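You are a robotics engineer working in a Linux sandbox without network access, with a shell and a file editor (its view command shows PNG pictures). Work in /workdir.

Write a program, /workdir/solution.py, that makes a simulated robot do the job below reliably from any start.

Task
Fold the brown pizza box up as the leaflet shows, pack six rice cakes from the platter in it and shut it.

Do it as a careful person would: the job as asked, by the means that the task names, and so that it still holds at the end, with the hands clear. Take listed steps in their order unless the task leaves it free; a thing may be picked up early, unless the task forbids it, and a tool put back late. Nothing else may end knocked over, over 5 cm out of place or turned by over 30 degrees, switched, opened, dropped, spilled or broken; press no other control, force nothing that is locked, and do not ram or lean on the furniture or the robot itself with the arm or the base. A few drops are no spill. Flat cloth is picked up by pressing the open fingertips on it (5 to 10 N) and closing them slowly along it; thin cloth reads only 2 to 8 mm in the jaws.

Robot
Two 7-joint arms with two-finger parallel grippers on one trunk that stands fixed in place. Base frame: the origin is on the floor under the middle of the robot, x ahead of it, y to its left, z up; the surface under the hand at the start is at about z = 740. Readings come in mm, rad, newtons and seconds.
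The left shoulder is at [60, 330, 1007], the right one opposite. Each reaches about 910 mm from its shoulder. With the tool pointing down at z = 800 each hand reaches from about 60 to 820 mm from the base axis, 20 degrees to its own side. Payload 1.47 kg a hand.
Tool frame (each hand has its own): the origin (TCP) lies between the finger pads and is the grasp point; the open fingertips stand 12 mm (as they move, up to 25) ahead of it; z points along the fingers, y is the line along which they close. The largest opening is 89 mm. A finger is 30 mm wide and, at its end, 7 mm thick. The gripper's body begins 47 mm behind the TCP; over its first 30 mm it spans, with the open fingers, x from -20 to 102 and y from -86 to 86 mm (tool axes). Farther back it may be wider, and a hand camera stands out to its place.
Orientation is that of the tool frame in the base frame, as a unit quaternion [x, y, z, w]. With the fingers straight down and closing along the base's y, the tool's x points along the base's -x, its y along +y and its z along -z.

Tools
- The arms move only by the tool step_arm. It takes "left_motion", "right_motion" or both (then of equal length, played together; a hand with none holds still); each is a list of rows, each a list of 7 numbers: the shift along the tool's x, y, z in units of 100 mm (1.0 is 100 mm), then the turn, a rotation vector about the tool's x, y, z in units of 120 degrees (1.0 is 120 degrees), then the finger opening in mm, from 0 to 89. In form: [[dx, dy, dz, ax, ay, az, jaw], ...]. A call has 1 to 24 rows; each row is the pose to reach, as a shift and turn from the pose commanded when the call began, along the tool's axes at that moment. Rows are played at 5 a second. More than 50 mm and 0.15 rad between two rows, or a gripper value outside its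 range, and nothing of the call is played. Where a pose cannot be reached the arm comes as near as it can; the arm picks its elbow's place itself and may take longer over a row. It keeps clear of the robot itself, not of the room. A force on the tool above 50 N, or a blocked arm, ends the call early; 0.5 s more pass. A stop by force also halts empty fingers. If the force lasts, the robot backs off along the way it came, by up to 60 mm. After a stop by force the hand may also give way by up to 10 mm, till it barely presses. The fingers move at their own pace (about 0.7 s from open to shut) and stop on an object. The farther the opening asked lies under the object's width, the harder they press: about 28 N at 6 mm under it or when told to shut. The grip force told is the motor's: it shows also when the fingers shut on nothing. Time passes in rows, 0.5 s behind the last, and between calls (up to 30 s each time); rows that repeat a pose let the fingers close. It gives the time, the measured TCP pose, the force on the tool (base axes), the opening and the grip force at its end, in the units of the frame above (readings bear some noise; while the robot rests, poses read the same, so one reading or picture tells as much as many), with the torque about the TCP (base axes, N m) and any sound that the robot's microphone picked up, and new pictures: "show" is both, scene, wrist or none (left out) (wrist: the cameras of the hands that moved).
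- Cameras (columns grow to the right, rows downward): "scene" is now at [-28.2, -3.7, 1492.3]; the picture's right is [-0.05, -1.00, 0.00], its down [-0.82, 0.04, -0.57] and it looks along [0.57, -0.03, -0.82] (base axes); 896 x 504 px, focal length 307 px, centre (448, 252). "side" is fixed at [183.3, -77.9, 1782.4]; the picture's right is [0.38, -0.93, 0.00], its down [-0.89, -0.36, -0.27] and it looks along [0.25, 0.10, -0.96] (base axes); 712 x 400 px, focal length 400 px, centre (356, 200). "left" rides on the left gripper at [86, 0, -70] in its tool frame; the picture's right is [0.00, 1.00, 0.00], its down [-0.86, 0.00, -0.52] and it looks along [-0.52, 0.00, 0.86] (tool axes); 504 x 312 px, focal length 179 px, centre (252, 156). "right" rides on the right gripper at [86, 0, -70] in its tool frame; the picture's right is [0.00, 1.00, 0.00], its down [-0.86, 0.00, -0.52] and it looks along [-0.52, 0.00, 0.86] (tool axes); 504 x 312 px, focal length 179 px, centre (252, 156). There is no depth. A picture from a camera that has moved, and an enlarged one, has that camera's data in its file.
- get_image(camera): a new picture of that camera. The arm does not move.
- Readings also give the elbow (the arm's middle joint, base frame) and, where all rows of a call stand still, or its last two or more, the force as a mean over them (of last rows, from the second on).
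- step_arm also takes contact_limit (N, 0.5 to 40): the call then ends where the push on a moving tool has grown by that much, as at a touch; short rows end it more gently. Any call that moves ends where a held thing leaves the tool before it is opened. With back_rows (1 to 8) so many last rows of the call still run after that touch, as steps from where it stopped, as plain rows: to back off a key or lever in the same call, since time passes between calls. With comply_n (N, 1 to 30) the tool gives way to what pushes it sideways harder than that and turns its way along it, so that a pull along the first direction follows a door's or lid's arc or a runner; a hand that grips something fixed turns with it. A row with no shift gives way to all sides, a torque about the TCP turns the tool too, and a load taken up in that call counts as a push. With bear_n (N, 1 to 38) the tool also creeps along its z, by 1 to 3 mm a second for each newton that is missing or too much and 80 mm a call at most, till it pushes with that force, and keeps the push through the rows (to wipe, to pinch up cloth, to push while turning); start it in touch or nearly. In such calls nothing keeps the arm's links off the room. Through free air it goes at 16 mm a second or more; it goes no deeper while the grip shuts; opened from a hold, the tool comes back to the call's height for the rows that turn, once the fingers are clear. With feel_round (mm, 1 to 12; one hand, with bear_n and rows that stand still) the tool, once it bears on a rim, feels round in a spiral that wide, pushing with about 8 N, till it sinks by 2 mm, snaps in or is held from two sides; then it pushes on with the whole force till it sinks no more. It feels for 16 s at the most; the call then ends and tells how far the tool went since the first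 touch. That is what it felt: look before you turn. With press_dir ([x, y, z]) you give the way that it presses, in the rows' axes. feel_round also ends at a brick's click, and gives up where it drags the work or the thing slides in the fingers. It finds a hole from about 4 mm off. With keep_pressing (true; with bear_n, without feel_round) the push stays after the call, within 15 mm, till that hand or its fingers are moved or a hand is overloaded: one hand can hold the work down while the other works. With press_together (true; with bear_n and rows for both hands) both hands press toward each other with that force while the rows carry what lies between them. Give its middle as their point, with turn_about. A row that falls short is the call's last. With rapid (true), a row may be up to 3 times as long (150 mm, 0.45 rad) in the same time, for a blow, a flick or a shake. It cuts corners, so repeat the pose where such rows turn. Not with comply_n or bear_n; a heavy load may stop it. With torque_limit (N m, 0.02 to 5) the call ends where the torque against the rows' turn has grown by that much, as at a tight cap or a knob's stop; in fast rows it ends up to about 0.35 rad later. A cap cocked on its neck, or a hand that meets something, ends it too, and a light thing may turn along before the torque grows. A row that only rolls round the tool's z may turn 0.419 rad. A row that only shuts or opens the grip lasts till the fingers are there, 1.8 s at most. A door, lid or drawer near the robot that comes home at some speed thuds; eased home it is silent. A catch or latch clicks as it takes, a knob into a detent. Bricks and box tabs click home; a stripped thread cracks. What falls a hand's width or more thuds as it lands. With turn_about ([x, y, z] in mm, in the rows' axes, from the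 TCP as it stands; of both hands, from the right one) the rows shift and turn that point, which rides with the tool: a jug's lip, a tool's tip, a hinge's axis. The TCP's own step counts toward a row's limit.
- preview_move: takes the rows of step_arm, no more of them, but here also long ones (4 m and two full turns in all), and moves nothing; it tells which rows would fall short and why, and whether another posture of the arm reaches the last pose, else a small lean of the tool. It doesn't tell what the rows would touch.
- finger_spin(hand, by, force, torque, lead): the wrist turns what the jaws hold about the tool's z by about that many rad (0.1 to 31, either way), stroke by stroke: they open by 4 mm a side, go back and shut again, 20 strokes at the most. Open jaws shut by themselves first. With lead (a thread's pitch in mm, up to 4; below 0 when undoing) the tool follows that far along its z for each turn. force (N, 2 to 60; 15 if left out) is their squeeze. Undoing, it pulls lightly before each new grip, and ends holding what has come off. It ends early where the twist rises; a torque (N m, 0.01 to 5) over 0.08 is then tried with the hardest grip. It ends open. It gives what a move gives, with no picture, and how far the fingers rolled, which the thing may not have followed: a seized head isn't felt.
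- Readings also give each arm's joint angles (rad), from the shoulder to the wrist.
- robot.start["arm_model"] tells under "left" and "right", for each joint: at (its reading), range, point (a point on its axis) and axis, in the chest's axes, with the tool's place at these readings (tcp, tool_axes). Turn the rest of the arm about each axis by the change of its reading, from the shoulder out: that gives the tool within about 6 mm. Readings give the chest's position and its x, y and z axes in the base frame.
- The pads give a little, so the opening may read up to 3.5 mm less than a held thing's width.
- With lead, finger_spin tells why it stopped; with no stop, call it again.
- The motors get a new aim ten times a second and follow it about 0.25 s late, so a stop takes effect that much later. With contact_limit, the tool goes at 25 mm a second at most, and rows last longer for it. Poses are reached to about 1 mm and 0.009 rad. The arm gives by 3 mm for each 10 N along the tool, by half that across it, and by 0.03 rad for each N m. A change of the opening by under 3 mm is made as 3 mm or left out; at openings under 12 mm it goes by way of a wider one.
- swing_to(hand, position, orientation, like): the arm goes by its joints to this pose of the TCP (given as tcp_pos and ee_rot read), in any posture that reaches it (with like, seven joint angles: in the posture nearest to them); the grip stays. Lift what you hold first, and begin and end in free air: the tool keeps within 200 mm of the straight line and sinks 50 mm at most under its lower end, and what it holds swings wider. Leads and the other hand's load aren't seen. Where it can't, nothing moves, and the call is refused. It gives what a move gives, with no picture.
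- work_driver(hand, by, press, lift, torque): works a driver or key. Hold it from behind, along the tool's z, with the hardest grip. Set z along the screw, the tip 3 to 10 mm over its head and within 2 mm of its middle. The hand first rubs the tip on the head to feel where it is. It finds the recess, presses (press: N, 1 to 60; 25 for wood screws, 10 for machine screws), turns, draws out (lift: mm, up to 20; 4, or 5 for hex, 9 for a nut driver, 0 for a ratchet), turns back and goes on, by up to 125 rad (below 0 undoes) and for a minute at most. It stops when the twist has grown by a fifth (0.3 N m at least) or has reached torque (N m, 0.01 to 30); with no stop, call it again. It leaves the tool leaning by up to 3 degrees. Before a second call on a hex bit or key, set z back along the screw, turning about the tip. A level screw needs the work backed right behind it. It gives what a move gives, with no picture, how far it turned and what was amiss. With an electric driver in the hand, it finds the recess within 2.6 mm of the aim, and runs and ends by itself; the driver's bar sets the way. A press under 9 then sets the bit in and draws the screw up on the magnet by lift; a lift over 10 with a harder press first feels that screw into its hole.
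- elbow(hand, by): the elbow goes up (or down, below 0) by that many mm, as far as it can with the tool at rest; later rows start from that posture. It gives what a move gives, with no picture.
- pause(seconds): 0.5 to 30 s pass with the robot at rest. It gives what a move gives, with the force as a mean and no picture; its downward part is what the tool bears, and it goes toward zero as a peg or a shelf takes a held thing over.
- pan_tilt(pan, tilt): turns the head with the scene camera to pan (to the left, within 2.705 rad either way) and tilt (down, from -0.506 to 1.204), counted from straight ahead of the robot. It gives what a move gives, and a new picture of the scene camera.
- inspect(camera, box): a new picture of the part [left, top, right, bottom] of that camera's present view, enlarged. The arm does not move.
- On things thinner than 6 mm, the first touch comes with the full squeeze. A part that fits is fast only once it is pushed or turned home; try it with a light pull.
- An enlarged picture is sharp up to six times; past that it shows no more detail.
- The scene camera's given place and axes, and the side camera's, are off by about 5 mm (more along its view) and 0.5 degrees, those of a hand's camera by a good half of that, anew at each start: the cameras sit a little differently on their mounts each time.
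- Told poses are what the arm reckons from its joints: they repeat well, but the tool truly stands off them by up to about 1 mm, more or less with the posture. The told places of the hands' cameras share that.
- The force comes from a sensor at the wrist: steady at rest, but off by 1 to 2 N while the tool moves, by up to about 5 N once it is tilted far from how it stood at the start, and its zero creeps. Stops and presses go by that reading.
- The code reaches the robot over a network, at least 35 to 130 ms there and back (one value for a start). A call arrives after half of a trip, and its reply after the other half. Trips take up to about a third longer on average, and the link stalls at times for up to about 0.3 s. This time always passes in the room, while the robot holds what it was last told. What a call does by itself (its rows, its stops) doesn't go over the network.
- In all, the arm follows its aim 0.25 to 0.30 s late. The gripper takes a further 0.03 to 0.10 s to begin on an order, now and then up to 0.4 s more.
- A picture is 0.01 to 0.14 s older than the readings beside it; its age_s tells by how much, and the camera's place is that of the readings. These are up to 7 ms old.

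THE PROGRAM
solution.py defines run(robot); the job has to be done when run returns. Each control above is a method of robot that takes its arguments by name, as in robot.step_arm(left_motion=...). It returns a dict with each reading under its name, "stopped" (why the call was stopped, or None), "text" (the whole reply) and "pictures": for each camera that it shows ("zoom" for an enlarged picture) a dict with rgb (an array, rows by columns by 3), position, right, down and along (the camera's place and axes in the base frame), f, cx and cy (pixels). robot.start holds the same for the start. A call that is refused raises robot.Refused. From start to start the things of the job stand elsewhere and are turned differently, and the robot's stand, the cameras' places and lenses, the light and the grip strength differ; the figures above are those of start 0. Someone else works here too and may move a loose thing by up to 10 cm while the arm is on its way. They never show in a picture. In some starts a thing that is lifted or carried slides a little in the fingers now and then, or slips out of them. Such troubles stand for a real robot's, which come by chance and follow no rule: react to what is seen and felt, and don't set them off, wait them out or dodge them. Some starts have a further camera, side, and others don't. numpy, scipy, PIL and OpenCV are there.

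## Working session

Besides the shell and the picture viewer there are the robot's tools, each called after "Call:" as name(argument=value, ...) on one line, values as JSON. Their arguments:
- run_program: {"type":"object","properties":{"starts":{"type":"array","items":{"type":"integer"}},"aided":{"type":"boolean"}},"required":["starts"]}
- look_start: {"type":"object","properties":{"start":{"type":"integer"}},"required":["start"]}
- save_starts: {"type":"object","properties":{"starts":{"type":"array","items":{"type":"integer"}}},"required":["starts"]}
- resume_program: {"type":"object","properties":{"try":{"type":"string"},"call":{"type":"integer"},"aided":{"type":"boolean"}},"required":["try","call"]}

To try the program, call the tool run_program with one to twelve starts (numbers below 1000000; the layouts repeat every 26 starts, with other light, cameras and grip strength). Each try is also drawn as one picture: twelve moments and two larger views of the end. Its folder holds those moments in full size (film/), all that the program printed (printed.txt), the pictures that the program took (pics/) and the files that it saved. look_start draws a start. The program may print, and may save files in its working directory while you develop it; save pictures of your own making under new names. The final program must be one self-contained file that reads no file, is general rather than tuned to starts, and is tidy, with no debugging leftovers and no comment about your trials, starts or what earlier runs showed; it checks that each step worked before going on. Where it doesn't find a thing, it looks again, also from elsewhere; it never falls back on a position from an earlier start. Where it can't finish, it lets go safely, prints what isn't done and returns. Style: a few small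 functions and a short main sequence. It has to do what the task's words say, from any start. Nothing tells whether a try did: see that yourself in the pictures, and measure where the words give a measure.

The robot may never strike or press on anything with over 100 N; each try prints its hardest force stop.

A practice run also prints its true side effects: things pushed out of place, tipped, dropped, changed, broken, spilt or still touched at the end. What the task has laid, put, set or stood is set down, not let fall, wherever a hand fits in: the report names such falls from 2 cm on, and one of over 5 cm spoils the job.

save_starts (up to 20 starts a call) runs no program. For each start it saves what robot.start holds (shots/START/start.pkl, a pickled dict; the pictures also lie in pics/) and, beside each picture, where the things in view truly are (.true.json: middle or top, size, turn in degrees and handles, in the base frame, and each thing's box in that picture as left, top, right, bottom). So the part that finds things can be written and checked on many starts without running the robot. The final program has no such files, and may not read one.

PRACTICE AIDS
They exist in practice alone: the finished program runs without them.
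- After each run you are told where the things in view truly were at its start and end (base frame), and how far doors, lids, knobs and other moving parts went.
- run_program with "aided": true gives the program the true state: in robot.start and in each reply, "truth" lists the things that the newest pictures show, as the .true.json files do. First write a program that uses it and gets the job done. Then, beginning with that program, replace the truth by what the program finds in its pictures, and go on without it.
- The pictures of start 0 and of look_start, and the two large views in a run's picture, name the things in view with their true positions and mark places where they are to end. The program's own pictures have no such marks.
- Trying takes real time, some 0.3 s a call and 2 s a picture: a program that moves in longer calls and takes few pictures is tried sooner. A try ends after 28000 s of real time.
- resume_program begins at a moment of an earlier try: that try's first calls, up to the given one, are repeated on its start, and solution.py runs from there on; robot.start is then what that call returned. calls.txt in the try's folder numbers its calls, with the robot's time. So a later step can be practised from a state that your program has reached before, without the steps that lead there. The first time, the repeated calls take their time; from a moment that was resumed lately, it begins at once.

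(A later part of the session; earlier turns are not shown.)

```bash
cd /workdir/dev; cat dbg.py; cat loc.py; cat t2.py; cat ../pr.sh 2>/dev/null || cat pr.sh; cat lib1.py
```

```text
import builtins, json
np.set_printoptions(precision=1, suppress=True, linewidth=200)
_log=open('log.txt','w') if not globals().get('LOCAL') else None
def print(*a,**k): builtins.print(*a,file=_log,flush=True)
SHORT={'left side':'nS','right side':'fS','left front ear':'nFE','right front ear':'fFE','left back ear':'nBE','right back ear':'fBE','front wall':'FW','wall top':'WT','inner wall':'IW','back wall':'BW','lid':'LID','lid flap':'FL','left lid wing':'nW','right lid wing':'fW'}
def extra(r): return [l[:260] for l in r['text'].split('\n') if l and not l.startswith(('time_s','left_','right_','chest','head','left joints','right joints','stopped'))] or ''
def truth(r):
    d={}
    for t in r.get('truth',[]):
        if t['name']=='brown pizza box': d.update(x=t['centre'][0],y=t['centre'][1]-91.5*(1-np.cos(np.radians(t['tilt']))),yaw=t['yaw'],tilt=t['tilt'])
        elif t['name'].startswith('brown') and 'now' in t: d[SHORT[t['name'][16:]]]=t['now']
    return d
def fmt(d): return ' '.join(f'{k}={v:.0f}' if k!='yaw' else f'yaw={v:.1f}' for k,v in d.items() if abs(v)>1.5 or k=='yaw')
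def peek(rig,box,cam,tag='',update=True):
    d={}; shots=[]
    for c in ([cam] if globals().get('LOCAL') or tag=='cake' else ['left','right'] if not update else ['scene','left','right']): 
        r=rig.robot.get_image(camera=c); d.update(truth(r)); shots.append(dict(cam=c,position=[float(x) for x in r['pictures'][c]['position']],truth=r.get('truth')))
    if not globals().get('LOCAL'):
        with open('looks.jsonl','a') as f: f.write(json.dumps(dict(tag=tag,t=rig.last['time_s'],shots=shots,prior=box,seen=d,edge=rig.edge,readings={k:v for k,v in rig.last.items() if k.startswith(('left_','right_'))}),default=float)+'\n')
    print(f"   {tag} t={rig.last['time_s']}:",fmt(d))
    if update:
        box.update(d)
        if globals().get('NOISE'):
            for k,sd in dict(x=1,y=1,yaw=.4,FW=2,BW=2).items(): box[k]+=NOISE*sd*np.clip(RNG.normal(),-1.7,1.7)
    return d
def brief(rig,tag,*hands):
    for h in hands: print(f"{tag} {h[0]} t={rig.last['time_s']} e={rig.pose(h).p-rig.aim[h].p} F={rig.force(h)} w={rig.last[h+'_gripper_width']} g={rig.last[h+'_grip_force']}",extra(rig.last))
def thing(r,name): return [t for t in r['truth'] if t['name']==name]
import sys,time,pickle,os; sys.path.insert(0,'/workdir/dev')
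from sim import Robot
def go(files,start=0,first=0,last=99,glob={},tag='',**kw):
    src=''.join(open(f'/workdir/dev/{f}.py').read() for f in files.split()); G=dict(LOCAL=True,RANGE=(first,last),**glob); exec(compile(src,'sol','exec'),G)
    r=Robot(start,**kw); os.makedirs('/tmp/ck',exist_ok=True)
    r.keep=lambda i,aim: pickle.dump((r.save(),{h:tuple(a) for h,a in aim.items()}),open(f'/tmp/ck/{start}_{i}{tag}.pkl','wb'))
    if first:
        S,aim=pickle.load(open(f'/tmp/ck/{start}_{first}{tag}.pkl','rb')); r.load(S); r.aims={h:G['Pose'](*a) for h,a in aim.items()}
    try: G['run'](r)
    except Exception:
        import traceback; traceback.print_exc()
    print('END',round(r.d.time,1),G['fmt'](G['truth'](r.reply())),'maxF',round(r.maxF,1),'near',round(r.near)); r.G=G; return r
from loc import *
import sys
r=go('lib1 dbg a5 main1',int(sys.argv[1]),int(sys.argv[2]),int(sys.argv[3]),**eval('dict('+sys.argv[4]+')'))
if len(sys.argv)>5: eval('r.sheet('+sys.argv[5]+')')
#!/bin/bash
d=${1:--}; if [ "$d" = "-" ]; then d=$(ls -d /workdir/runs/* | tail -1); else d=$(ls -d /workdir/runs/$d*|head -1); fi
grep -v "joints allow" $d/log.txt | cut -c1-${2:-260}
import re
from collections import namedtuple
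import cv2
import numpy as np
from scipy.spatial.transform import Rotation

X, Y, Z = np.eye(3)
HANDS = ("left", "right")
TABLE = 740.0
CARD = 3.0
SHOULDER = {"left": np.array([60.0, 330, 1007]), "right": np.array([60.0, -330, 1007])}
Pose = namedtuple("Pose", "p R jaw")


def vec(*values):
    return np.array(values, float)


def turn(axis, degrees):
    return Rotation.from_rotvec(np.asarray(axis, float) * np.radians(degrees))


def heading(degrees):
    return turn(Z, degrees).apply(X)


def tool(camera, towards=0, lean=0):
    """Fingers down, the camera on the side `camera`, the hand leaning `towards` by `lean` (degrees)."""
    return turn(heading(towards + 90), lean) * turn(Z, camera - 180) * turn(Y, 180)


def tip_length(jaw):
    return np.interp(jaw, [0, 15, 30, 45, 60, 75, 89], [24.2, 24.9, 24.8, 23.4, 20.7, 17, 12.1])


def tip_at(point, R, jaw=0, x=0, y=0):
    """The pose that brings the spot (x, y) in the plane of the fingertips to a point."""
    return Pose(np.asarray(point, float) - R.apply([x, y, tip_length(jaw)]), R, jaw)


def shifted(pose, by=(0, 0, 0), jaw=None):
    return Pose(pose.p + by, pose.R, pose.jaw if jaw is None else jaw)


def between(a, b, step):
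    spin = (a.R.inv() * b.R).as_rotvec()
    n = max(1, int(np.ceil(max(np.linalg.norm(b.p - a.p) / step, np.linalg.norm(spin) / 0.145))))
    return [Pose(a.p + (b.p - a.p) * k / n, a.R * Rotation.from_rotvec(spin * k / n), b.jaw) for k in range(1, n + 1)]


def within_reach(hand, pose):
    """Leans the hand about its fingertips, as far as its wrist is too near to the shoulder."""
    along = pose.R.apply(Z)
    arm = pose.p - 247 * along - SHOULDER[hand]
    lean = turn(np.cross(Z, arm) / np.hypot(*arm[:2]), np.degrees(max(0, 245 - np.linalg.norm(arm)) / 260))
    return Pose(pose.p + 24 * (along - lean.apply(along)), lean * pose.R, pose.jaw)


class Rig:
    def __init__(self, robot):
        self.robot, self.last, self.clicks = robot, robot.start, 0
        self.aim = {hand: self.pose(hand) for hand in HANDS}

    def pose(self, hand):
        r = self.last
        return Pose(vec(*r[hand + "_tcp_pos"]), Rotation.from_quat(r[hand + "_ee_rot"]), min(89, max(0, r[hand + "_gripper_width"])))

    def force(self, hand):
        return vec(*self.last[hand + "_wrist_force"])

    def move(self, step=45, options={}, **ways):
        paths = {}
        for hand, way in ways.items():
            way = [self.aim[hand]] + [within_reach(hand, pose) for pose in ([way] if isinstance(way, Pose) else way)]
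            paths[hand] = [pose for a, b in zip(way, way[1:]) for pose in between(a, b, step)]
        length = max(map(len, paths.values()))
        paths = {hand: path + path[-1:] * (length - len(path)) for hand, path in paths.items()}
        done = 0
        while done < length:
            rows = {}
            for hand, path in paths.items():
                p, back = self.aim[hand].p, self.aim[hand].R.inv()
                part = path[done:done + 24]
                rows[hand + "_motion"] = [[*back.apply(q.p - p) / 100, *(back * q.R).as_rotvec() / np.radians(120), float(q.jaw)] for q in part]
                self.aim[hand] = part[-1]
            self.last = self.robot.step_arm(**rows, **options)
            stopped = self.last["stopped"]
            self.clicks += "click" in self.last["text"]
            if "sound" in self.last["text"] or "click" in self.last["text"]: print('SOUND', self.last["time_s"], extra(self.last))
            short = [hand for hand in paths if np.linalg.norm(self.pose(hand).p - self.aim[hand].p) > 4 + 0.8 * np.linalg.norm(self.force(hand))]
            if stopped or short:
                print('SHORT/STOP', short, stopped, [self.pose(h).p - self.aim[h].p for h in paths], extra(self.last))
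                if stopped and ("passed its limit" in stopped or "force on" in stopped): raise RuntimeError(stopped)
                for hand in paths:
                    self.aim[hand] = self.pose(hand)._replace(jaw=self.aim[hand].jaw)
                if stopped and "left the tool" in stopped:
                    done = min(length - 1, done + int(re.search(r"row (\d+)", stopped)[1]))
                    return self.move(50, options, **{hand: path[done:] for hand, path in paths.items()})
                return False
            done += 24
        return True

    def swing(self, hand, pose):
        side = 1 if hand == "left" else -1
        bearing = np.arctan2(pose.p[1] - 330 * side, pose.p[0] - 60)
        camera = turn(Z, -np.degrees(bearing)).apply(pose.R.apply(X))
        like = [-side * bearing, 0, 0, 1.7, 0, 1.4, np.arctan2(camera[1], camera[0])]
        self.last = self.robot.swing_to(hand=hand, position=pose.p.tolist(), orientation=pose.R.as_quat().tolist(), like=[float(q) for q in like])
        self.aim[hand] = pose._replace(jaw=self.aim[hand].jaw)


def mirrored(outline):
    return [(-u, v) for u, v in outline]


def both(outline):
    return outline + mirrored(outline)[::-1]


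SIDE = [(86.5, -88), (136.5, -88), (136.5, 88), (86.5, 88)]
FRONT_EAR = [(89.5, -88), (134, -88), (134, -127), (124, -147), (89.5, -147)]
BACK_EAR = [(89.5, 88), (134, 88), (134, 124), (124, 144), (89.5, 144)]
WING = [(82, 147.5), (90.5, 149.7), (98.5, 155.5), (107.5, 165.7), (116, 179), (124, 192), (124, 289), (82, 305)]
Panel = namedtuple("Panel", "parent pivot axis outline")
PANELS = {
    "box": Panel(None, None, None, both([(86.5, -91.5), (86.5, 91.5)])),
    "nS": Panel("box", -86.5 * X, Y, mirrored(SIDE)),
    "fS": Panel("box", 86.5 * X, -Y, SIDE),
    "nFE": Panel("nS", -88 * Y, -X, mirrored(FRONT_EAR)),
    "fFE": Panel("fS", -88 * Y, -X, FRONT_EAR),
    "nBE": Panel("nS", 88 * Y, X, mirrored(BACK_EAR)),
    "fBE": Panel("fS", 88 * Y, X, BACK_EAR),
    "FW": Panel("box", -91.5 * Y, -X, both([(87, -91.5), (87, -141.5)])),
    "WT": Panel("FW", -141.5 * Y, -X, both([(83, -141.5), (83, -148.5)])),
    "IW": Panel("WT", -148.5 * Y, -X, both([(83, -148.5), (81, -195.5)])),
    "BW": Panel("box", 91.5 * Y, X, both([(86.5, 91.5), (86.5, 141.5)])),
    "LID": Panel("BW", 141.5 * Y, X, both([(82, 141.5), (82, 314)])),
    "nW": Panel("LID", -82 * X, Y, mirrored(WING)),
    "fW": Panel("LID", 82 * X, -Y, WING),
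    "FL": Panel("LID", 314 * Y, X, both([(77, 314), (65.5, 354)])),
}


class Box(dict):
    """x, y, yaw of the floor and the angle of each crease."""

    def but(self, **changes):
        return Box(self, **changes)

    def frame(self, name):
        panel = PANELS[name]
        if panel.parent is None:
            return turn(Z, self["yaw"]), vec(self["x"], self["y"], TABLE + CARD / 2)
        R, t = self.frame(panel.parent)
        fold = turn(panel.axis, self.get(name, 0))
        return R * fold, t + R.apply(panel.pivot - fold.apply(panel.pivot))

    def at(self, u, v, w=0, on="box"):
        R, t = self.frame(on)
        return R.apply([u, v, w]) + t

    def way(self, u, v, w=0, on="box"):
        return self.frame(on)[0].apply([u, v, w])

    def tool(self, camera, towards=0, lean=0):
        return tool(camera + self["yaw"], towards + self["yaw"], lean)


def touch(point, R, direction, jaw=0):
    """The pose in which the closed fingertips, coming along `direction`, just touch a point."""
    x, y, _ = np.tanh(8 * R.inv().apply(direction))
    return tip_at(point, R, jaw, 15 * x, 7 * y)
```

```bash
cd /workdir/dev; cat sim.py
```

```text
"""Local stand-in for the robot: my own rough model, for debugging motions."""
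import math, numpy as np, mujoco, pickle, cv2
from scipy.spatial.transform import Rotation as Ro
from scipy.spatial import ConvexHull
def mir(p): return [(-a,b) for a,b in p]
def sym(p): return p+mir(p)[::-1]
WING=[(82,147.5),(90.5,149.7),(98.5,155.5),(107.5,165.7),(116,179),(124,192),(124,289),(82,305)]
FE=[(89.5,-88),(134,-88),(134,-127),(124,-147),(89.5,-147)]
BE=[(89.5,88),(134,88),(134,124),(124,144),(89.5,144)]
SW=[(86.5,-88),(136.5,-88),(136.5,88),(86.5,88)]
# name: parent, pivot, axis, outline, crease length, long name
PAN={'box':(None,(0,0),None,sym([(86.5,-91.5),(86.5,91.5)]),0,''),
'nS':('box',(-86.5,0),(0,1,0),mir(SW),176,'left side'),'fS':('box',(86.5,0),(0,-1,0),SW,176,'right side'),
'nFE':('nS',(-112,-88),(-1,0,0),mir(FE),44.5,'left front ear'),'fFE':('fS',(112,-88),(-1,0,0),FE,44.5,'right front ear'),
'nBE':('nS',(-112,88),(1,0,0),mir(BE),44.5,'left back ear'),'fBE':('fS',(112,88),(1,0,0),BE,44.5,'right back ear'),
'FW':('box',(0,-91.5),(-1,0,0),sym([(87,-91.5),(87,-141.5)]),174,'front wall'),
'WT':('FW',(0,-141.5),(-1,0,0),sym([(83,-141.5),(83,-148.5)]),166,'wall top'),
'IW':('WT',(0,-148.5),(-1,0,0),sym([(83,-148.5),(81,-195.5)]),166,'inner wall'),
'BW':('box',(0,91.5),(1,0,0),sym([(86.5,91.5),(86.5,141.5)]),173,'back wall'),
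'LID':('BW',(0,141.5),(1,0,0),sym([(82,141.5),(82,314)]),164,'lid'),
'nW':('LID',(-82,226),(0,1,0),mir(WING),158,'left lid wing'),'fW':('LID',(82,226),(0,-1,0),WING,158,'right lid wing'),
'FL':('LID',(0,314),(1,0,0),sym([(77,314),(65.5,354)]),154,'lid flap')}
def tip(w): return np.interp(w,[0,15,30,45,60,75,89],[24.2,24.9,24.8,23.4,20.7,17,12.1])
def width(q): return 2*(6.7+57.55*math.cos(.8543+q))
def f(a): return ' '.join(f'{x:.6g}' for x in np.ravel(a))
def boxv(x,y,z): return [(a,b,c) for a in x for b in y for c in z]
class Refused(Exception): pass
class Kin:
    def __init__(s,m,z0=1007):
        s.q0=np.array(m['at']); s.lim=np.array(m['range']); s.pt=np.array(m['point'])+[0,0,z0]; s.ax=np.array(m['axis']); s.ax/=np.linalg.norm(s.ax,axis=1)[:,None]
        s.tcp=np.array(m['tcp'])+[0,0,z0]; s.R=Ro.from_matrix(np.array(m['tool_axes']).T).as_matrix()
    def fk(s,q):
        R=np.eye(3); t=np.zeros(3); P=[];A=[]
        for p,a,d in zip(s.pt,s.ax,q-s.q0):
            P.append(R@p+t); A.append(R@a); r=cv2.Rodrigues(a*d)[0]; t=t+R@(p-r@p); R=R@r
        return R@s.tcp+t,R@s.R,np.array(P),np.array(A)
    def ik(s,q,p,R,n=40,pref=None):
        q=q.copy()
        for i in range(n):
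            p1,R1,P,A=s.fk(q); e=np.r_[(p-p1)/300,cv2.Rodrigues(R@R1.T)[0].ravel()]
            if np.abs(e).max()<3e-4 and (pref is None or i>0): break
            J=np.vstack([np.cross(A,p1-P).T/300,A.T]); Ji=J.T@np.linalg.inv(J@J.T+1e-3*np.eye(6)); d=Ji@e
            if pref is not None and i<n/2: d+=(np.eye(7)-Ji@J)@((pref-q)*[0,0,1,0,1,0,0])*0.2
            q=np.clip(q+d*min(1,.3/max(1e-9,np.abs(d).max())),s.lim[:,0]+.03,s.lim[:,1]-.03)
        return q,np.linalg.norm(e[:3])*300,np.degrees(np.linalg.norm(e[3:]))
def segdist(a,b,c,d):
    t=np.linspace(0,1,12)[:,None]; return np.linalg.norm((a+(b-a)*t)[:,None]-(c+(d-c)*t)[None],axis=2).min()
class Robot:
    Refused=Refused
    def __init__(s,start=0,mu=.5,mut=.48,My=.21,wt=1.,back=.47,seed=0,cake_kg=.05,verbose=True,pictures=False,shift=(0,0,0),spring=.05,ear=1.6,grip=16,hard=.25,iwmax=172,latch=1):
        import json
        st=pickle.load(open(f'/workdir/shots/{start}/start.pkl','rb')); B,PL=json.load(open('/workdir/dev/layouts.json'))[str(start)]
        s.edge=PL[0]-200; s.st=st; s.rng=np.random.default_rng(seed); s.verbose=verbose; s.pictures=pictures; s.back=back; s.PL=PL; s.grip=grip
        meshes={}; s.draw=[]
        def geom(name,v,col,extra='',collide=True):
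            v=np.array(v,float)/1000; meshes[name]=v; s.draw.append((name,v,col))
            return f'<geom name="{name}" type="mesh" mesh="{name}" {extra}/>'
        def bgeom(name,x,y,z,col,extra=''):
            c=np.array([np.mean(x),np.mean(y),np.mean(z)])/1000; h=np.abs([np.diff(x),np.diff(y),np.diff(z)]).ravel()/2000
            s.draw.append((name,np.array(boxv(x,y,z))/1000,col)); return f'<geom name="{name}" type="box" pos="{f(c)}" size="{f(h)}" {extra}/>'
        def panel(n):
            par,piv,ax,out,L,_=PAN[n]; o=np.array(out)-piv
            ex=f'density="245" friction="{mu} .005 .0001"'; col=(170,135,90)
            if n=='box': g=bgeom('box',(-86.5,86.5),(-81.7,91.5),(-1.5,1.5),col,ex)+bgeom('box1',(-86.5,86.5),(-91.5,-87),(-1.5,1.5),col,ex)+''.join(bgeom(f'box{i+2}',x,(-87,-81.7),(-1.5,1.5),col,ex) for i,x in enumerate([(-86.5,-65),(-29,29),(65,86.5)]))
            elif len(o)==4 and len(set(o[:,0]))==2: g=bgeom(n,(o[:,0].min(),o[:,0].max()),(o[:,1].min(),o[:,1].max()),(-1.5,1.5),col,ex)
            else: g=geom(n,[(a,b,c) for a,b in o for c in(-1.5,1.5)],col,ex)
            if n=='IW': g+=bgeom('tab0',(-62,-32),(-51.3,-47),(-1.5,1.5),col,ex)+bgeom('tab1',(32,62),(-51.3,-47),(-1.5,1.5),col,ex)
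            kids=''.join(panel(k) for k in PAN if PAN[k][0]==n)
            if par is None: return f'<body name="box" pos="{(B[0]+shift[0])/1000} {(B[1]+shift[1])/1000} .7415" euler="0 0 {shift[2]}"><freejoint name="box"/>{g}{kids}</body>'
            pos=(np.array(piv)-PAN[par][1])/1000
            return f'<body name="{n}" pos="{f(pos)} 0"><joint name="{n}" axis="{f(ax)}" damping="{L*1.5e-5}" armature="{L*3e-7}" range="-90 {98 if n=="WT" else iwmax if n=="IW" else 172}" solreflimit=".004 1" solimplimit=".97 .995 .0005"/>{g}{kids}</body>'
        def hand(h):
            ex=f'contype="2" conaffinity="1" mass="0" friction="{mu} .005 .0001"'; k=(45,45,48); t=''
            def bar(name,p,w,th):
                p=np.array(p,float); n=np.array([-p[1],p[0]])/np.linalg.norm(p)*th
                return geom(name,[(x,*(q+k*n)) for x in(-w,w) for q in(p*0,p) for k in(-1,1)],k,ex)
            ine='<inertial pos="0 0 0" mass=".02" diaginertia="1e-5 1e-5 1e-5"/>'; lim='solimplimit=".95 .99 .001" solreflimit=".005 1"'
            for i,sg in enumerate((-1,1)):
                v=lambda y,z: f'0 {sg*y/1000} {z/1000}'; ax=f'axis="{sg} 0 0"'
                t+=f'<body name="{h}d{i}" pos="{v(33.2,-85)}" gravcomp="1">{ine}<joint name="{h}f{i}" {ax} range="-.5 51" armature=".005" damping=".25" {lim}/>'+bar(f'{h}k{i}',(sg*38,-3.8),9,7)+f'<body name="{h}u{i}" pos="{v(31.5,-3.8)}" gravcomp="1">{ine}<joint {ax} range="-90 0" armature=".001" damping=".003" {lim}/>'+bar(f'{h}o{i}',(sg*6.3,47.1),9,7)+f'<site name="{h}q{i}" pos="{v(6.3,47.1)}"/></body></body>'
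                t+=f'<body name="{h}s{i}" pos="{v(15.2,-78.6)}" gravcomp="1">{ine}<joint {ax} range="-17 51" armature=".001" stiffness="{spring}" springref="150" damping=".003"/>'+bar(f'{h}l{i}',(sg*37.8,43.4),15,6)+f'<body name="{h}f{i}" pos="{v(37.8,43.4)}" gravcomp="1">{ine}<joint name="{h}w{i}" {ax} range="-52 63" armature=".001" {lim}/><site name="{h}r{i}" pos="{v(18,-6.5)}"/>'+bgeom(f'{h}p{i}',(-15,15),(-sg*8.5,-sg*1.5),(8,44.4),k,ex.replace('contype="2" conaffinity="1"','contype="6" conaffinity="5"'))+bgeom(f'{h}t{i}',(-15,15),(-sg*6.5,-sg*1.5),(41,46.4),k,ex)+bgeom(f'{h}c{i}',(-8.5,8.5),(-sg*5.5,sg*4.5),(0,39),k,ex)+bar(f'{h}e{i}',(sg*22,-8),8,6)+'</body></body>'
            t+=bgeom(f'{h}palm',(-22,22),(-40,40),(-100,-55),(200,200,205),ex)+bgeom(f'{h}body',(-38,38),(-48,48),(-250,-85),(225,225,228),ex)+bgeom(f'{h}cam',(72,102),(-22,22),(-95,-58),k,ex)+bgeom(f'{h}stalk',(20,90),(-10,10),(-115,-90),k,ex)+bgeom(f'{h}bb',(-55,-35),(-15,15),(-100,-72),k,ex)
            return f'<body name="{h}" gravcomp="1"><joint type="free" name="{h}"/><inertial pos="0 0 0" mass="2" diaginertia=".02 .02 .02"/>{t}</body>'
        w=bgeom('table',(s.edge,s.edge+700),(B[1]-640,B[1]+570),(720,740),(200,200,190),f'friction="{mut} .005 .0001" priority="1"')
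        w+=f'<body name="platter" pos="{PL[0]/1000} {PL[1]/1000} .74"><freejoint/>'+bgeom('pl',(-117,117),(-75,75),(0,4),(120,120,125),'density="2500"')+''.join(bgeom(f'pl{i}',x,y,(4,12),(120,120,125),'mass="0"') for i,(x,y) in enumerate([((-117,117),(73,75)),((-117,117),(-75,-73)),((115,117),(-75,75)),((-117,-115),(-75,75))]))+'</body>'
        for i in range(6): w+=f'<body name="cake{i}" pos="{(PL[0]+75*(i//2-1))/1000} {(PL[1]+37*(i%2*2-1))/1000} .758" euler="0 0 {-90+s.rng.uniform(-4,4)}"><freejoint/>'+bgeom(f'cake{i}',(-22,22),(-20,20),(-14,14),(240,236,225),f'mass="{cake_kg}" friction=".6 .005 .0001"')+bgeom(f'st{i}',(-10,10),(-10,10),(14,14.2),(120,30,35),'contype="0" conaffinity="0" mass="0"')+'</body>'
        w+=panel('box')+hand('left')+hand('right')
        xml=f'''<mujoco><option timestep=".001" cone="elliptic" impratio="5" integrator="implicitfast"><flag multiccd="enable"/></option><default><geom solref=".004 1" solimp=".97 .995 .0005" friction=".4 .005 .0001"/></default>
        <asset>{''.join(f'<mesh name="{n}" vertex="{f(v)}"/>' for n,v in meshes.items())}</asset><worldbody>{w}</worldbody>
        <contact><exclude body1="FW" body2="IW"/></contact>
        <equality>{''.join(f'<joint joint1="{h}f0" joint2="{h}f1" solref=".004 1"/>' for h in('left','right'))}<connect name="latch" site1="a" site2="b" active="false" solref=".005 1"/><connect name="latch2" site1="c" site2="d" active="false" solref=".005 1"/>{''.join(f'<connect site1="{h}q{i}" site2="{h}r{i}" solimp=".95 .99 .001" solref=".004 1"/>' for h in('left','right') for i in(0,1))}</equality></mujoco>'''
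        xml=xml.replace('<joint name="IW"','<site name="a" pos="0 -.05 0"/><joint name="IW"').replace('<freejoint name="box"/>','<freejoint name="box"/><site name="b" pos="0 -.0845 0"/><site name="d" pos="0 -.081 .05"/>').replace('<joint name="LID"','<site name="c" pos="0 .1725 0"/><joint name="LID"')
        s.m=m=mujoco.MjModel.from_xml_string(xml); s.d=d=mujoco.MjData(m)
        s.J=[n for n in PAN if n!='box']; s.jid=[m.joint(n).id for n in s.J]; s.qa=m.jnt_qposadr[s.jid]; s.My=np.array([My*PAN[n][4]/176*(wt if n=='WT' else ear if n.endswith('E') else 1) for n in s.J]); s.hard=hard; s.latch=latch; s.rest=np.zeros(len(s.J)); s.el=np.full(len(s.J),np.radians(14))
        s.H={}; s.rev=np.array([.2 if n in("BW","LID") else .13 for n in s.J])
        for h in('left','right'):
            j=m.joint(h); a=j.qposadr[0]; v=j.dofadr[0]; p=np.array(st[h+'_tcp_pos']); R=Ro.from_quat(st[h+'_ee_rot'])
            d.qpos[a:a+3]=p/1000; d.qpos[a+3:a+7]=np.roll(R.as_quat(),1); m.dof_damping[v:v+3]=200; m.dof_damping[v+3:v+6]=2.5
            fa=[m.joint(f'{h}f{i}').qposadr[0] for i in(0,1)]; pass
            s.H[h]=dict(a=a,v=v,b=m.body(h).id,cmd=(p,R),aim=[p/1000,np.roll(R.as_quat(),1)],lag=[p/1000,np.roll(R.as_quat(),1)],jaw=88.7,ja=88.7,fa=fa,fv=[m.joint(f'{h}f{i}').dofadr[0] for i in(0,1)],fb=[m.body(f'{h}f{i}').id for i in(0,1)],kin=Kin(st['arm_model'][h]),q=np.array(st[h+'_joint angles']),g=0)
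        s.faces=[]
        for n,v,col in s.draw:
            hl=ConvexHull(v); eq=np.unique(np.round(hl.equations,5)+0.,axis=0)
            for e in eq:
                pts=v[np.abs(v@e[:3]+e[3])<2e-5]
                if len(pts)<3: continue
                c=pts.mean(0); x=pts[0]-c; y=np.cross(e[:3],x); s.faces.append((m.geom(n).bodyid[0],pts[np.argsort(np.arctan2((pts-c)@y,(pts-c)@x))]*1000,e[:3],col))
        s.film=[]; s.said=set(); s.maxF=0; s.sound=''; s.hist=[]; s.near=1e9
        s.run(.1); s.d.time=0; s.start=s.reply(show=['scene','left','right']); s.start['arm_model']=st['arm_model']
    def say(s,key,t):
        if s.verbose and (key,int(s.d.time/3)) not in s.said: s.said.add((key,int(s.d.time/3))); print(f'  [sim {s.d.time:.1f}]',t)
    def run(s,T):
        m,d=s.m,s.d; r=np.zeros(3)
        for _ in range(int(round(T/.005))):
            for h,H in s.H.items():
                a=H['a']; L=H['lag']; L[0]=L[0]+(H['aim'][0]-L[0])*.045; q=H['aim'][1]; q=q*np.sign(q@L[1]); q=L[1]+(q-L[1])*.045; L[1]=q/np.sqrt(q@q)
                mujoco.mju_subQuat(r,L[1],d.qpos[a+3:a+7]); v=H['v']
                d.qfrc_applied[v:v+3]=2500*(L[0]-d.qpos[a:a+3]); d.qfrc_applied[v+3:v+6]=33*r
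                w=width(d.qpos[H['fa'][0]]); H['ja']+=min(.65,max(-.65,H['jaw']-H['ja']))
                g=max(-s.grip,min(s.grip,(H['ja']-w-(3 if H['jaw']<1 else 0))*6)); H['g']=-g; d.qfrc_applied[H['fv']]=-g*.055-.11
            th=d.qpos[s.qa]; y=.14; fw=.55*(th-y); near=(th>y)&(fw>s.rest-.075*th)
            s.rest=np.where((th>y+s.rest)&(fw>s.rest),fw,s.rest); s.rest=np.where(near&(.635*(th-y)>s.rest),s.rest+(.635*(th-y)-s.rest)*.005/4,s.rest)
            s.rest=np.where(s.rest>0,np.minimum(s.rest,np.maximum(0,th+y)),np.minimum(s.rest,.55*(th+y))); s.rest=np.where((s.rest<0)&(th-y>s.rest),np.minimum(0,th-y),s.rest)
            m.qpos_spring[s.qa]=s.rest; r_=np.abs(s.rest); top=y+r_/.57; m.jnt_stiffness[s.jid]=s.My*(1+s.hard*(top-y)/1.43)/(top-r_)
            mujoco.mj_step(m,d,5)
            for e,a,b in((2,'a','b'),):
                if not d.eq_active[e] and d.joint('WT').qpos[0]>1.39 and np.linalg.norm(d.site(a).xpos-d.site(b).xpos)<.002*s.latch: d.eq_active[e]=1; s.sound='click'
    def pose(s,h): a=s.H[h]['a']; return s.d.qpos[a:a+3]*1000,Ro.from_quat(np.roll(s.d.qpos[a+3:a+7],-1))
    def force(s,h): v=s.H[h]['v']; return s.d.qfrc_constraint[v:v+3].copy()
    def curl(s,h): return [round(np.degrees(s.d.joint(f'{h}w{i}').qpos[0]+s.d.qpos[s.m.jnt_qposadr[s.m.body(f'{h}s{i}').jntadr[0]]])) for i in(0,1)]
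    def angles(s): return {n:np.degrees(s.d.qpos[a]) for n,a in zip(s.J,s.qa)}
    def truth(s):
        out=[]
        def body(n,name):
            b=s.d.body(n); R=b.xmat.reshape(3,3); return dict(name=name,centre=np.round(b.xpos*1000,1).tolist(),yaw=round(np.degrees(np.arctan2(R[1,0],R[0,0])),1),tilt=round(np.degrees(np.arccos(min(1,R[2,2])))))
        out.append(body('box','brown pizza box')); p=body('platter','platter'); p['yaw']-=90; out.append(p); out+=[body(f'cake{i}','rice cake') for i in range(6)]
        return out+[dict(name='brown pizza box '+PAN[n][5],now=a) for n,a in s.angles().items()]
    def cam(s,n):
        if n in s.H:
            p,R=s.pose(n); return dict(position=p+R.apply([86,0,-70]),right=R.apply([0,1,0]),down=R.apply([-.856,0,-.517]),along=R.apply([-.517,0,.856]),f=179,cx=252,cy=156,size=(504,312))
        c={k:v for k,v in s.st['pictures'][n].items() if k!='rgb'}; c['size']=s.st['pictures'][n]['rgb'].shape[1::-1]; return c
    def render(s,c,lines=True):
        W,H=c['size']; img=np.full((H,W,3),70,np.uint8); zb=np.zeros((H,W),np.float32); M=np.array([c['right'],c['down'],c['along']])
        for b,pts,n,col in s.faces:
            R=s.d.xmat[b].reshape(3,3); P=(pts@R.T+s.d.xpos[b]*1000-c['position'])@M.T; nw=R@n; nc=M@nw; k=nc@P[0]
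            if k>=0 or P[:,2].max()<16: continue
            if P[:,2].min()<15:
                Q=[]
                for a,e in zip(P,np.roll(P,-1,0)):
                    if a[2]>=15: Q.append(a)
                    if (a[2]>=15)!=(e[2]>=15): Q.append(a+(e-a)*(15-a[2])/(e[2]-a[2]))
                P=np.array(Q)
            uv=P[:,:2]/P[:,2:]*c['f']+[c['cx'],c['cy']]-.5; lo=np.maximum(0,np.floor(uv.min(0))).astype(int); hi=np.minimum([W,H],np.ceil(uv.max(0))+1).astype(int)
            if (hi<=lo).any(): continue
            mk=np.zeros((hi-lo)[::-1],np.uint8); poly=np.round((uv-lo)*16).astype(np.int32); cv2.fillConvexPoly(mk,poly,1,8,4)
            if lines: cv2.polylines(mk,[poly],True,2,1,8,4)
            iz=(nc[0]*(np.arange(lo[0],hi[0])+.5-c['cx'])[None]/c['f']+nc[1]*(np.arange(lo[1],hi[1])+.5-c['cy'])[:,None]/c['f']+nc[2])/k
            iz=np.clip(iz,1/P[:,2].max(),1/P[:,2].min()); sl=np.s_[lo[1]:hi[1],lo[0]:hi[0]]; ok=(mk>0)&(iz>zb[sl]); zb[sl][ok]=iz[ok]
            cc=np.array(col)*(.72+.28*(nw@[-.35,.25,.9])); img[sl][ok]=cc; img[sl][ok&(mk==2)]=cc*.55
        return img
    def view(s,az=200,el=30,dist=900,at=None,size=(440,330),f=800):
        at=s.d.body('box').xpos*1000+[0,0,60] if at is None else np.array(at); a,e=np.radians([az,el]); al=-np.array([np.cos(a)*np.cos(e),np.sin(a)*np.cos(e),np.sin(e)]); r=np.cross(al,[0,0,1]); r/=np.linalg.norm(r)
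        return s.render(dict(position=at-al*dist,right=r,down=np.cross(al,r),along=al,f=f,cx=size[0]/2,cy=size[1]/2,size=size))
    def reply(s,stopped=None,show=()):
        r=dict(stopped=stopped,text=f'sound: {s.sound}' if s.sound else '',time_s=round(s.d.time,1),pictures={},truth=s.truth()); s.sound=''
        for h,H in s.H.items():
            p,R=s.pose(h); r.update({h+'_tcp_pos':p.round(1).tolist(),h+'_ee_rot':R.as_quat().tolist(),h+'_wrist_force':s.force(h).round(1).tolist(),h+'_gripper_width':round(width(s.d.qpos[H['fa'][0]]),1),h+'_grip_force':round(max(0,H['g']),1),h+'_joint angles':H['q'].round(3).tolist()})
        for n in show:
            c=s.cam(n); c['rgb']=s.render(c,False) if s.pictures else np.zeros(c['size'][::-1]+(3,),np.uint8); r['pictures'][n]=c
        return r
    def check(s):
        m,d=s.m,s.d; fr=np.zeros(6)
        for i,c in enumerate(d.contact):
            a,b=sorted([m.geom(c.geom1).name,m.geom(c.geom2).name],key=lambda n:not n.startswith(('left','right')))
            if a.startswith(('left','right')) and not (b[:4]==a[:4]):
                part=a.replace('left','').replace('right','')
                if part not in('p0','p1','c0','c1','t0','t1') or b.startswith('pl') or (b=='table' and part[0]!='t'):
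                    mujoco.mj_contactForce(m,d,i,fr)
                    if fr[0]>.3: s.say((a,b),f'{a} touches {b} {fr[0]:.1f} N')
        for h in s.H:
            if max(s.curl(h))>10: s.say('curl'+h,f'{h} fingers curl {s.curl(h)}')
        gs={h:[g for g in range(m.ngeom) if m.geom(g).name.startswith(h)] for h in s.H}
        if np.linalg.norm(s.pose('left')[0]-s.pose('right')[0])<260:
            dm=min((mujoco.mj_geomDistance(m,d,a,b,.03,None),a,b) for a in gs['left'] for b in gs['right']); s.near=min(s.near,dm[0]*1000)
            if dm[0]<.02: s.say('hh',f'hands {dm[0]*1000:.0f} mm apart: {m.geom(dm[1]).name} {m.geom(dm[2]).name}')
        L,R=[H['kin'].fk(H['q'])[2][[3,4,6]] for H in s.H.values()]
        dd=min(segdist(L[i],L[i+1],R[j],R[j+1]) for i in(0,1) for j in(0,1))
        if dd<125: s.say('aa',f'arm axes {dd:.0f} mm apart')
    def aim(s,h,p,R): s.H[h]['aim']=[p/1000,np.roll(R.as_quat(),1)]
    def step_arm(s,left_motion=None,right_motion=None,show='none',contact_limit=None,rapid=False,**kw):
        M={h:np.array(v,float) for h,v in(('left',left_motion),('right',right_motion)) if v is not None}; n=len(next(iter(M.values()))); k=3 if rapid else 1
        if not 1<=n<=24 or any(len(v)!=n for v in M.values()): raise Refused('rows')
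        P={}
        for h,v in M.items():
            p0,R0=s.H[h]['cmd']; P[h]=[(p0,R0)]+[(p0+R0.apply(r[:3]*100),R0*Ro.from_rotvec(r[3:6]*np.radians(120))) for r in v]
            if v[:,6].min()<0 or v[:,6].max()>89: raise Refused('jaw')
            for (a,A),(b,Bq) in zip(P[h],P[h][1:]):
                rv=(A.inv()*Bq).as_rotvec()
                if np.linalg.norm(a-b)>50.01*k or np.linalg.norm(rv)>.1501*k: raise Refused(f'row too long {np.linalg.norm(a-b):.0f} {np.linalg.norm(rv):.3f}')
        s.run(.06); F0={h:s.force(h) for h in M}; stop=None
        for i in range(n):
            T=.2
            for h in M:
                H=s.H[h]; H['q'],ep,er=H['kin'].ik(H['q'],P[h][i+1][0],P[h][i+1][1].as_matrix(),pref=np.zeros(7))
                if ep>1 or er>.5: s.say('ik'+h,f'{h} UNREACHABLE by {ep:.0f} mm {er:.0f} deg at {P[h][i+1][0].round()} q={H["q"].round(2)}')
                d=np.linalg.norm(P[h][i+1][0]-P[h][i][0])
                if contact_limit: T=max(T,d/25)
                if d<1e-6 and (P[h][i+1][1]*P[h][i][1].inv()).magnitude()<1e-6 and M[h][i,6]!=H['jaw']: T=max(T,abs(M[h][i,6]-H['jaw'])/130+.15)
                H['jaw']=M[h][i,6]
            K=int(round(T/.04)); rv={h:(P[h][i][1].inv()*P[h][i+1][1]).as_rotvec() for h in M}
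            for j in range(1,K+1):
                for h in M: s.aim(h,P[h][i][0]+(P[h][i+1][0]-P[h][i][0])*j/K,P[h][i][1]*Ro.from_rotvec(rv[h]*j/K))
                s.run(.04)
                for h in s.H:
                    F=s.force(h); s.maxF=max(s.maxF,np.linalg.norm(F))
                    if np.linalg.norm(F)>50: stop=f'force on {h}'
                    if contact_limit and h in M and np.linalg.norm(F-F0[h])>contact_limit: stop='contact'
                if stop: break
            s.check(); s.hist.append((s.d.time,s.d.qpos.copy(),s.m.body_pos.copy()))
            if stop: break
        for h in M:
            s.H[h]['cmd']=s.pose(h) if stop else P[h][-1]; s.H[h]['cmd']=(s.H[h]['cmd'][0].copy(),s.H[h]['cmd'][1]); s.aim(h,*s.H[h]['cmd'])
        s.run(.5); s.hist.append((s.d.time,s.d.qpos.copy(),s.m.body_pos.copy()))
        return s.reply(stop,{'none':[],'scene':['scene'],'wrist':list(M),'both':['scene',*M]}[show])
    def swing_to(s,hand,position,orientation,like=None):
        H=s.H[hand]; p=np.array(position,float); R=Ro.from_quat(orientation); best=[]
        for q7 in(None,-2.5,0,2.5):
            q=np.array(like if like is not None else H['q'],float); q0=q.copy(); q[6]=q[6] if q7 is None else q7
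            q,ep,er=H['kin'].ik(q,p,R.as_matrix(),200)
            if ep<1 and er<.5: best.append((np.linalg.norm(q-q0),q))
        if not best: raise Refused('unreachable')
        q1=min(best,key=lambda b:b[0])[1]; K=int(max(25,np.abs(q1-H['q']).max()*25))
        for j in range(1,K+1):
            a,A,_,_=H['kin'].fk(H['q']+(q1-H['q'])*j/K); s.aim(hand,a,Ro.from_matrix(A)); s.run(.04)
        H['q']=q1; H['cmd']=(p,R); s.aim(hand,p,R); s.run(.5); return s.reply()
    def pause(s,seconds): s.run(seconds); return s.reply()
    def get_image(s,camera): s.run(.08); return s.reply(show=[camera])
    def inspect(s,camera,box):
        c=s.cam(camera); k=c['size'][0]/(box[2]-box[0]); c.update(f=c['f']*k,cx=(c['cx']-box[0])*k,cy=(c['cy']-box[1])*k,size=(c['size'][0],int((box[3]-box[1])*k)))
        c['rgb']=s.render(c,False) if s.pictures else np.zeros(c['size'][::-1]+(3,),np.uint8); r=s.reply(); r['pictures']['zoom']=c; return r
    def save(s): return (s.d.qpos.copy(),s.d.qvel.copy(),s.d.time,s.d.eq_active.copy(),s.rest.copy(),s.el.copy(),{h:{k:v for k,v in H.items() if k!='kin'} for h,H in s.H.items()})
    def load(s,S):
        s.d.qpos[:],s.d.qvel[:],s.d.time,s.d.eq_active[:len(S[3])],s.rest,s.el=S[:6]
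        for h in s.H: s.H[h].update(S[6][h])
        s.run(.05); s.start=s.reply()
    def sheet(s,t0=0,t1=1e9,n=12,cols=4,out='/workdir/my/s.png',**kw):
        from PIL import Image
        hs=[h for h in s.hist if t0<=h[0]<=t1]; keep=s.d.qpos.copy(); ims=[]
        for i in np.linspace(0,len(hs)-1,n).round().astype(int):
            t,q,bp=hs[i]; s.d.qpos[:]=q; s.m.body_pos[:]=bp; mujoco.mj_kinematics(s.m,s.d); im=s.view(**kw); cv2.putText(im,f'{t:.1f}',(4,16),0,.55,(255,255,0),2); ims.append(im)
        s.d.qpos[:]=keep; mujoco.mj_kinematics(s.m,s.d)
        Image.fromarray(np.vstack([np.hstack(ims[i:i+cols]) for i in range(0,n,cols)])).save(out)
```

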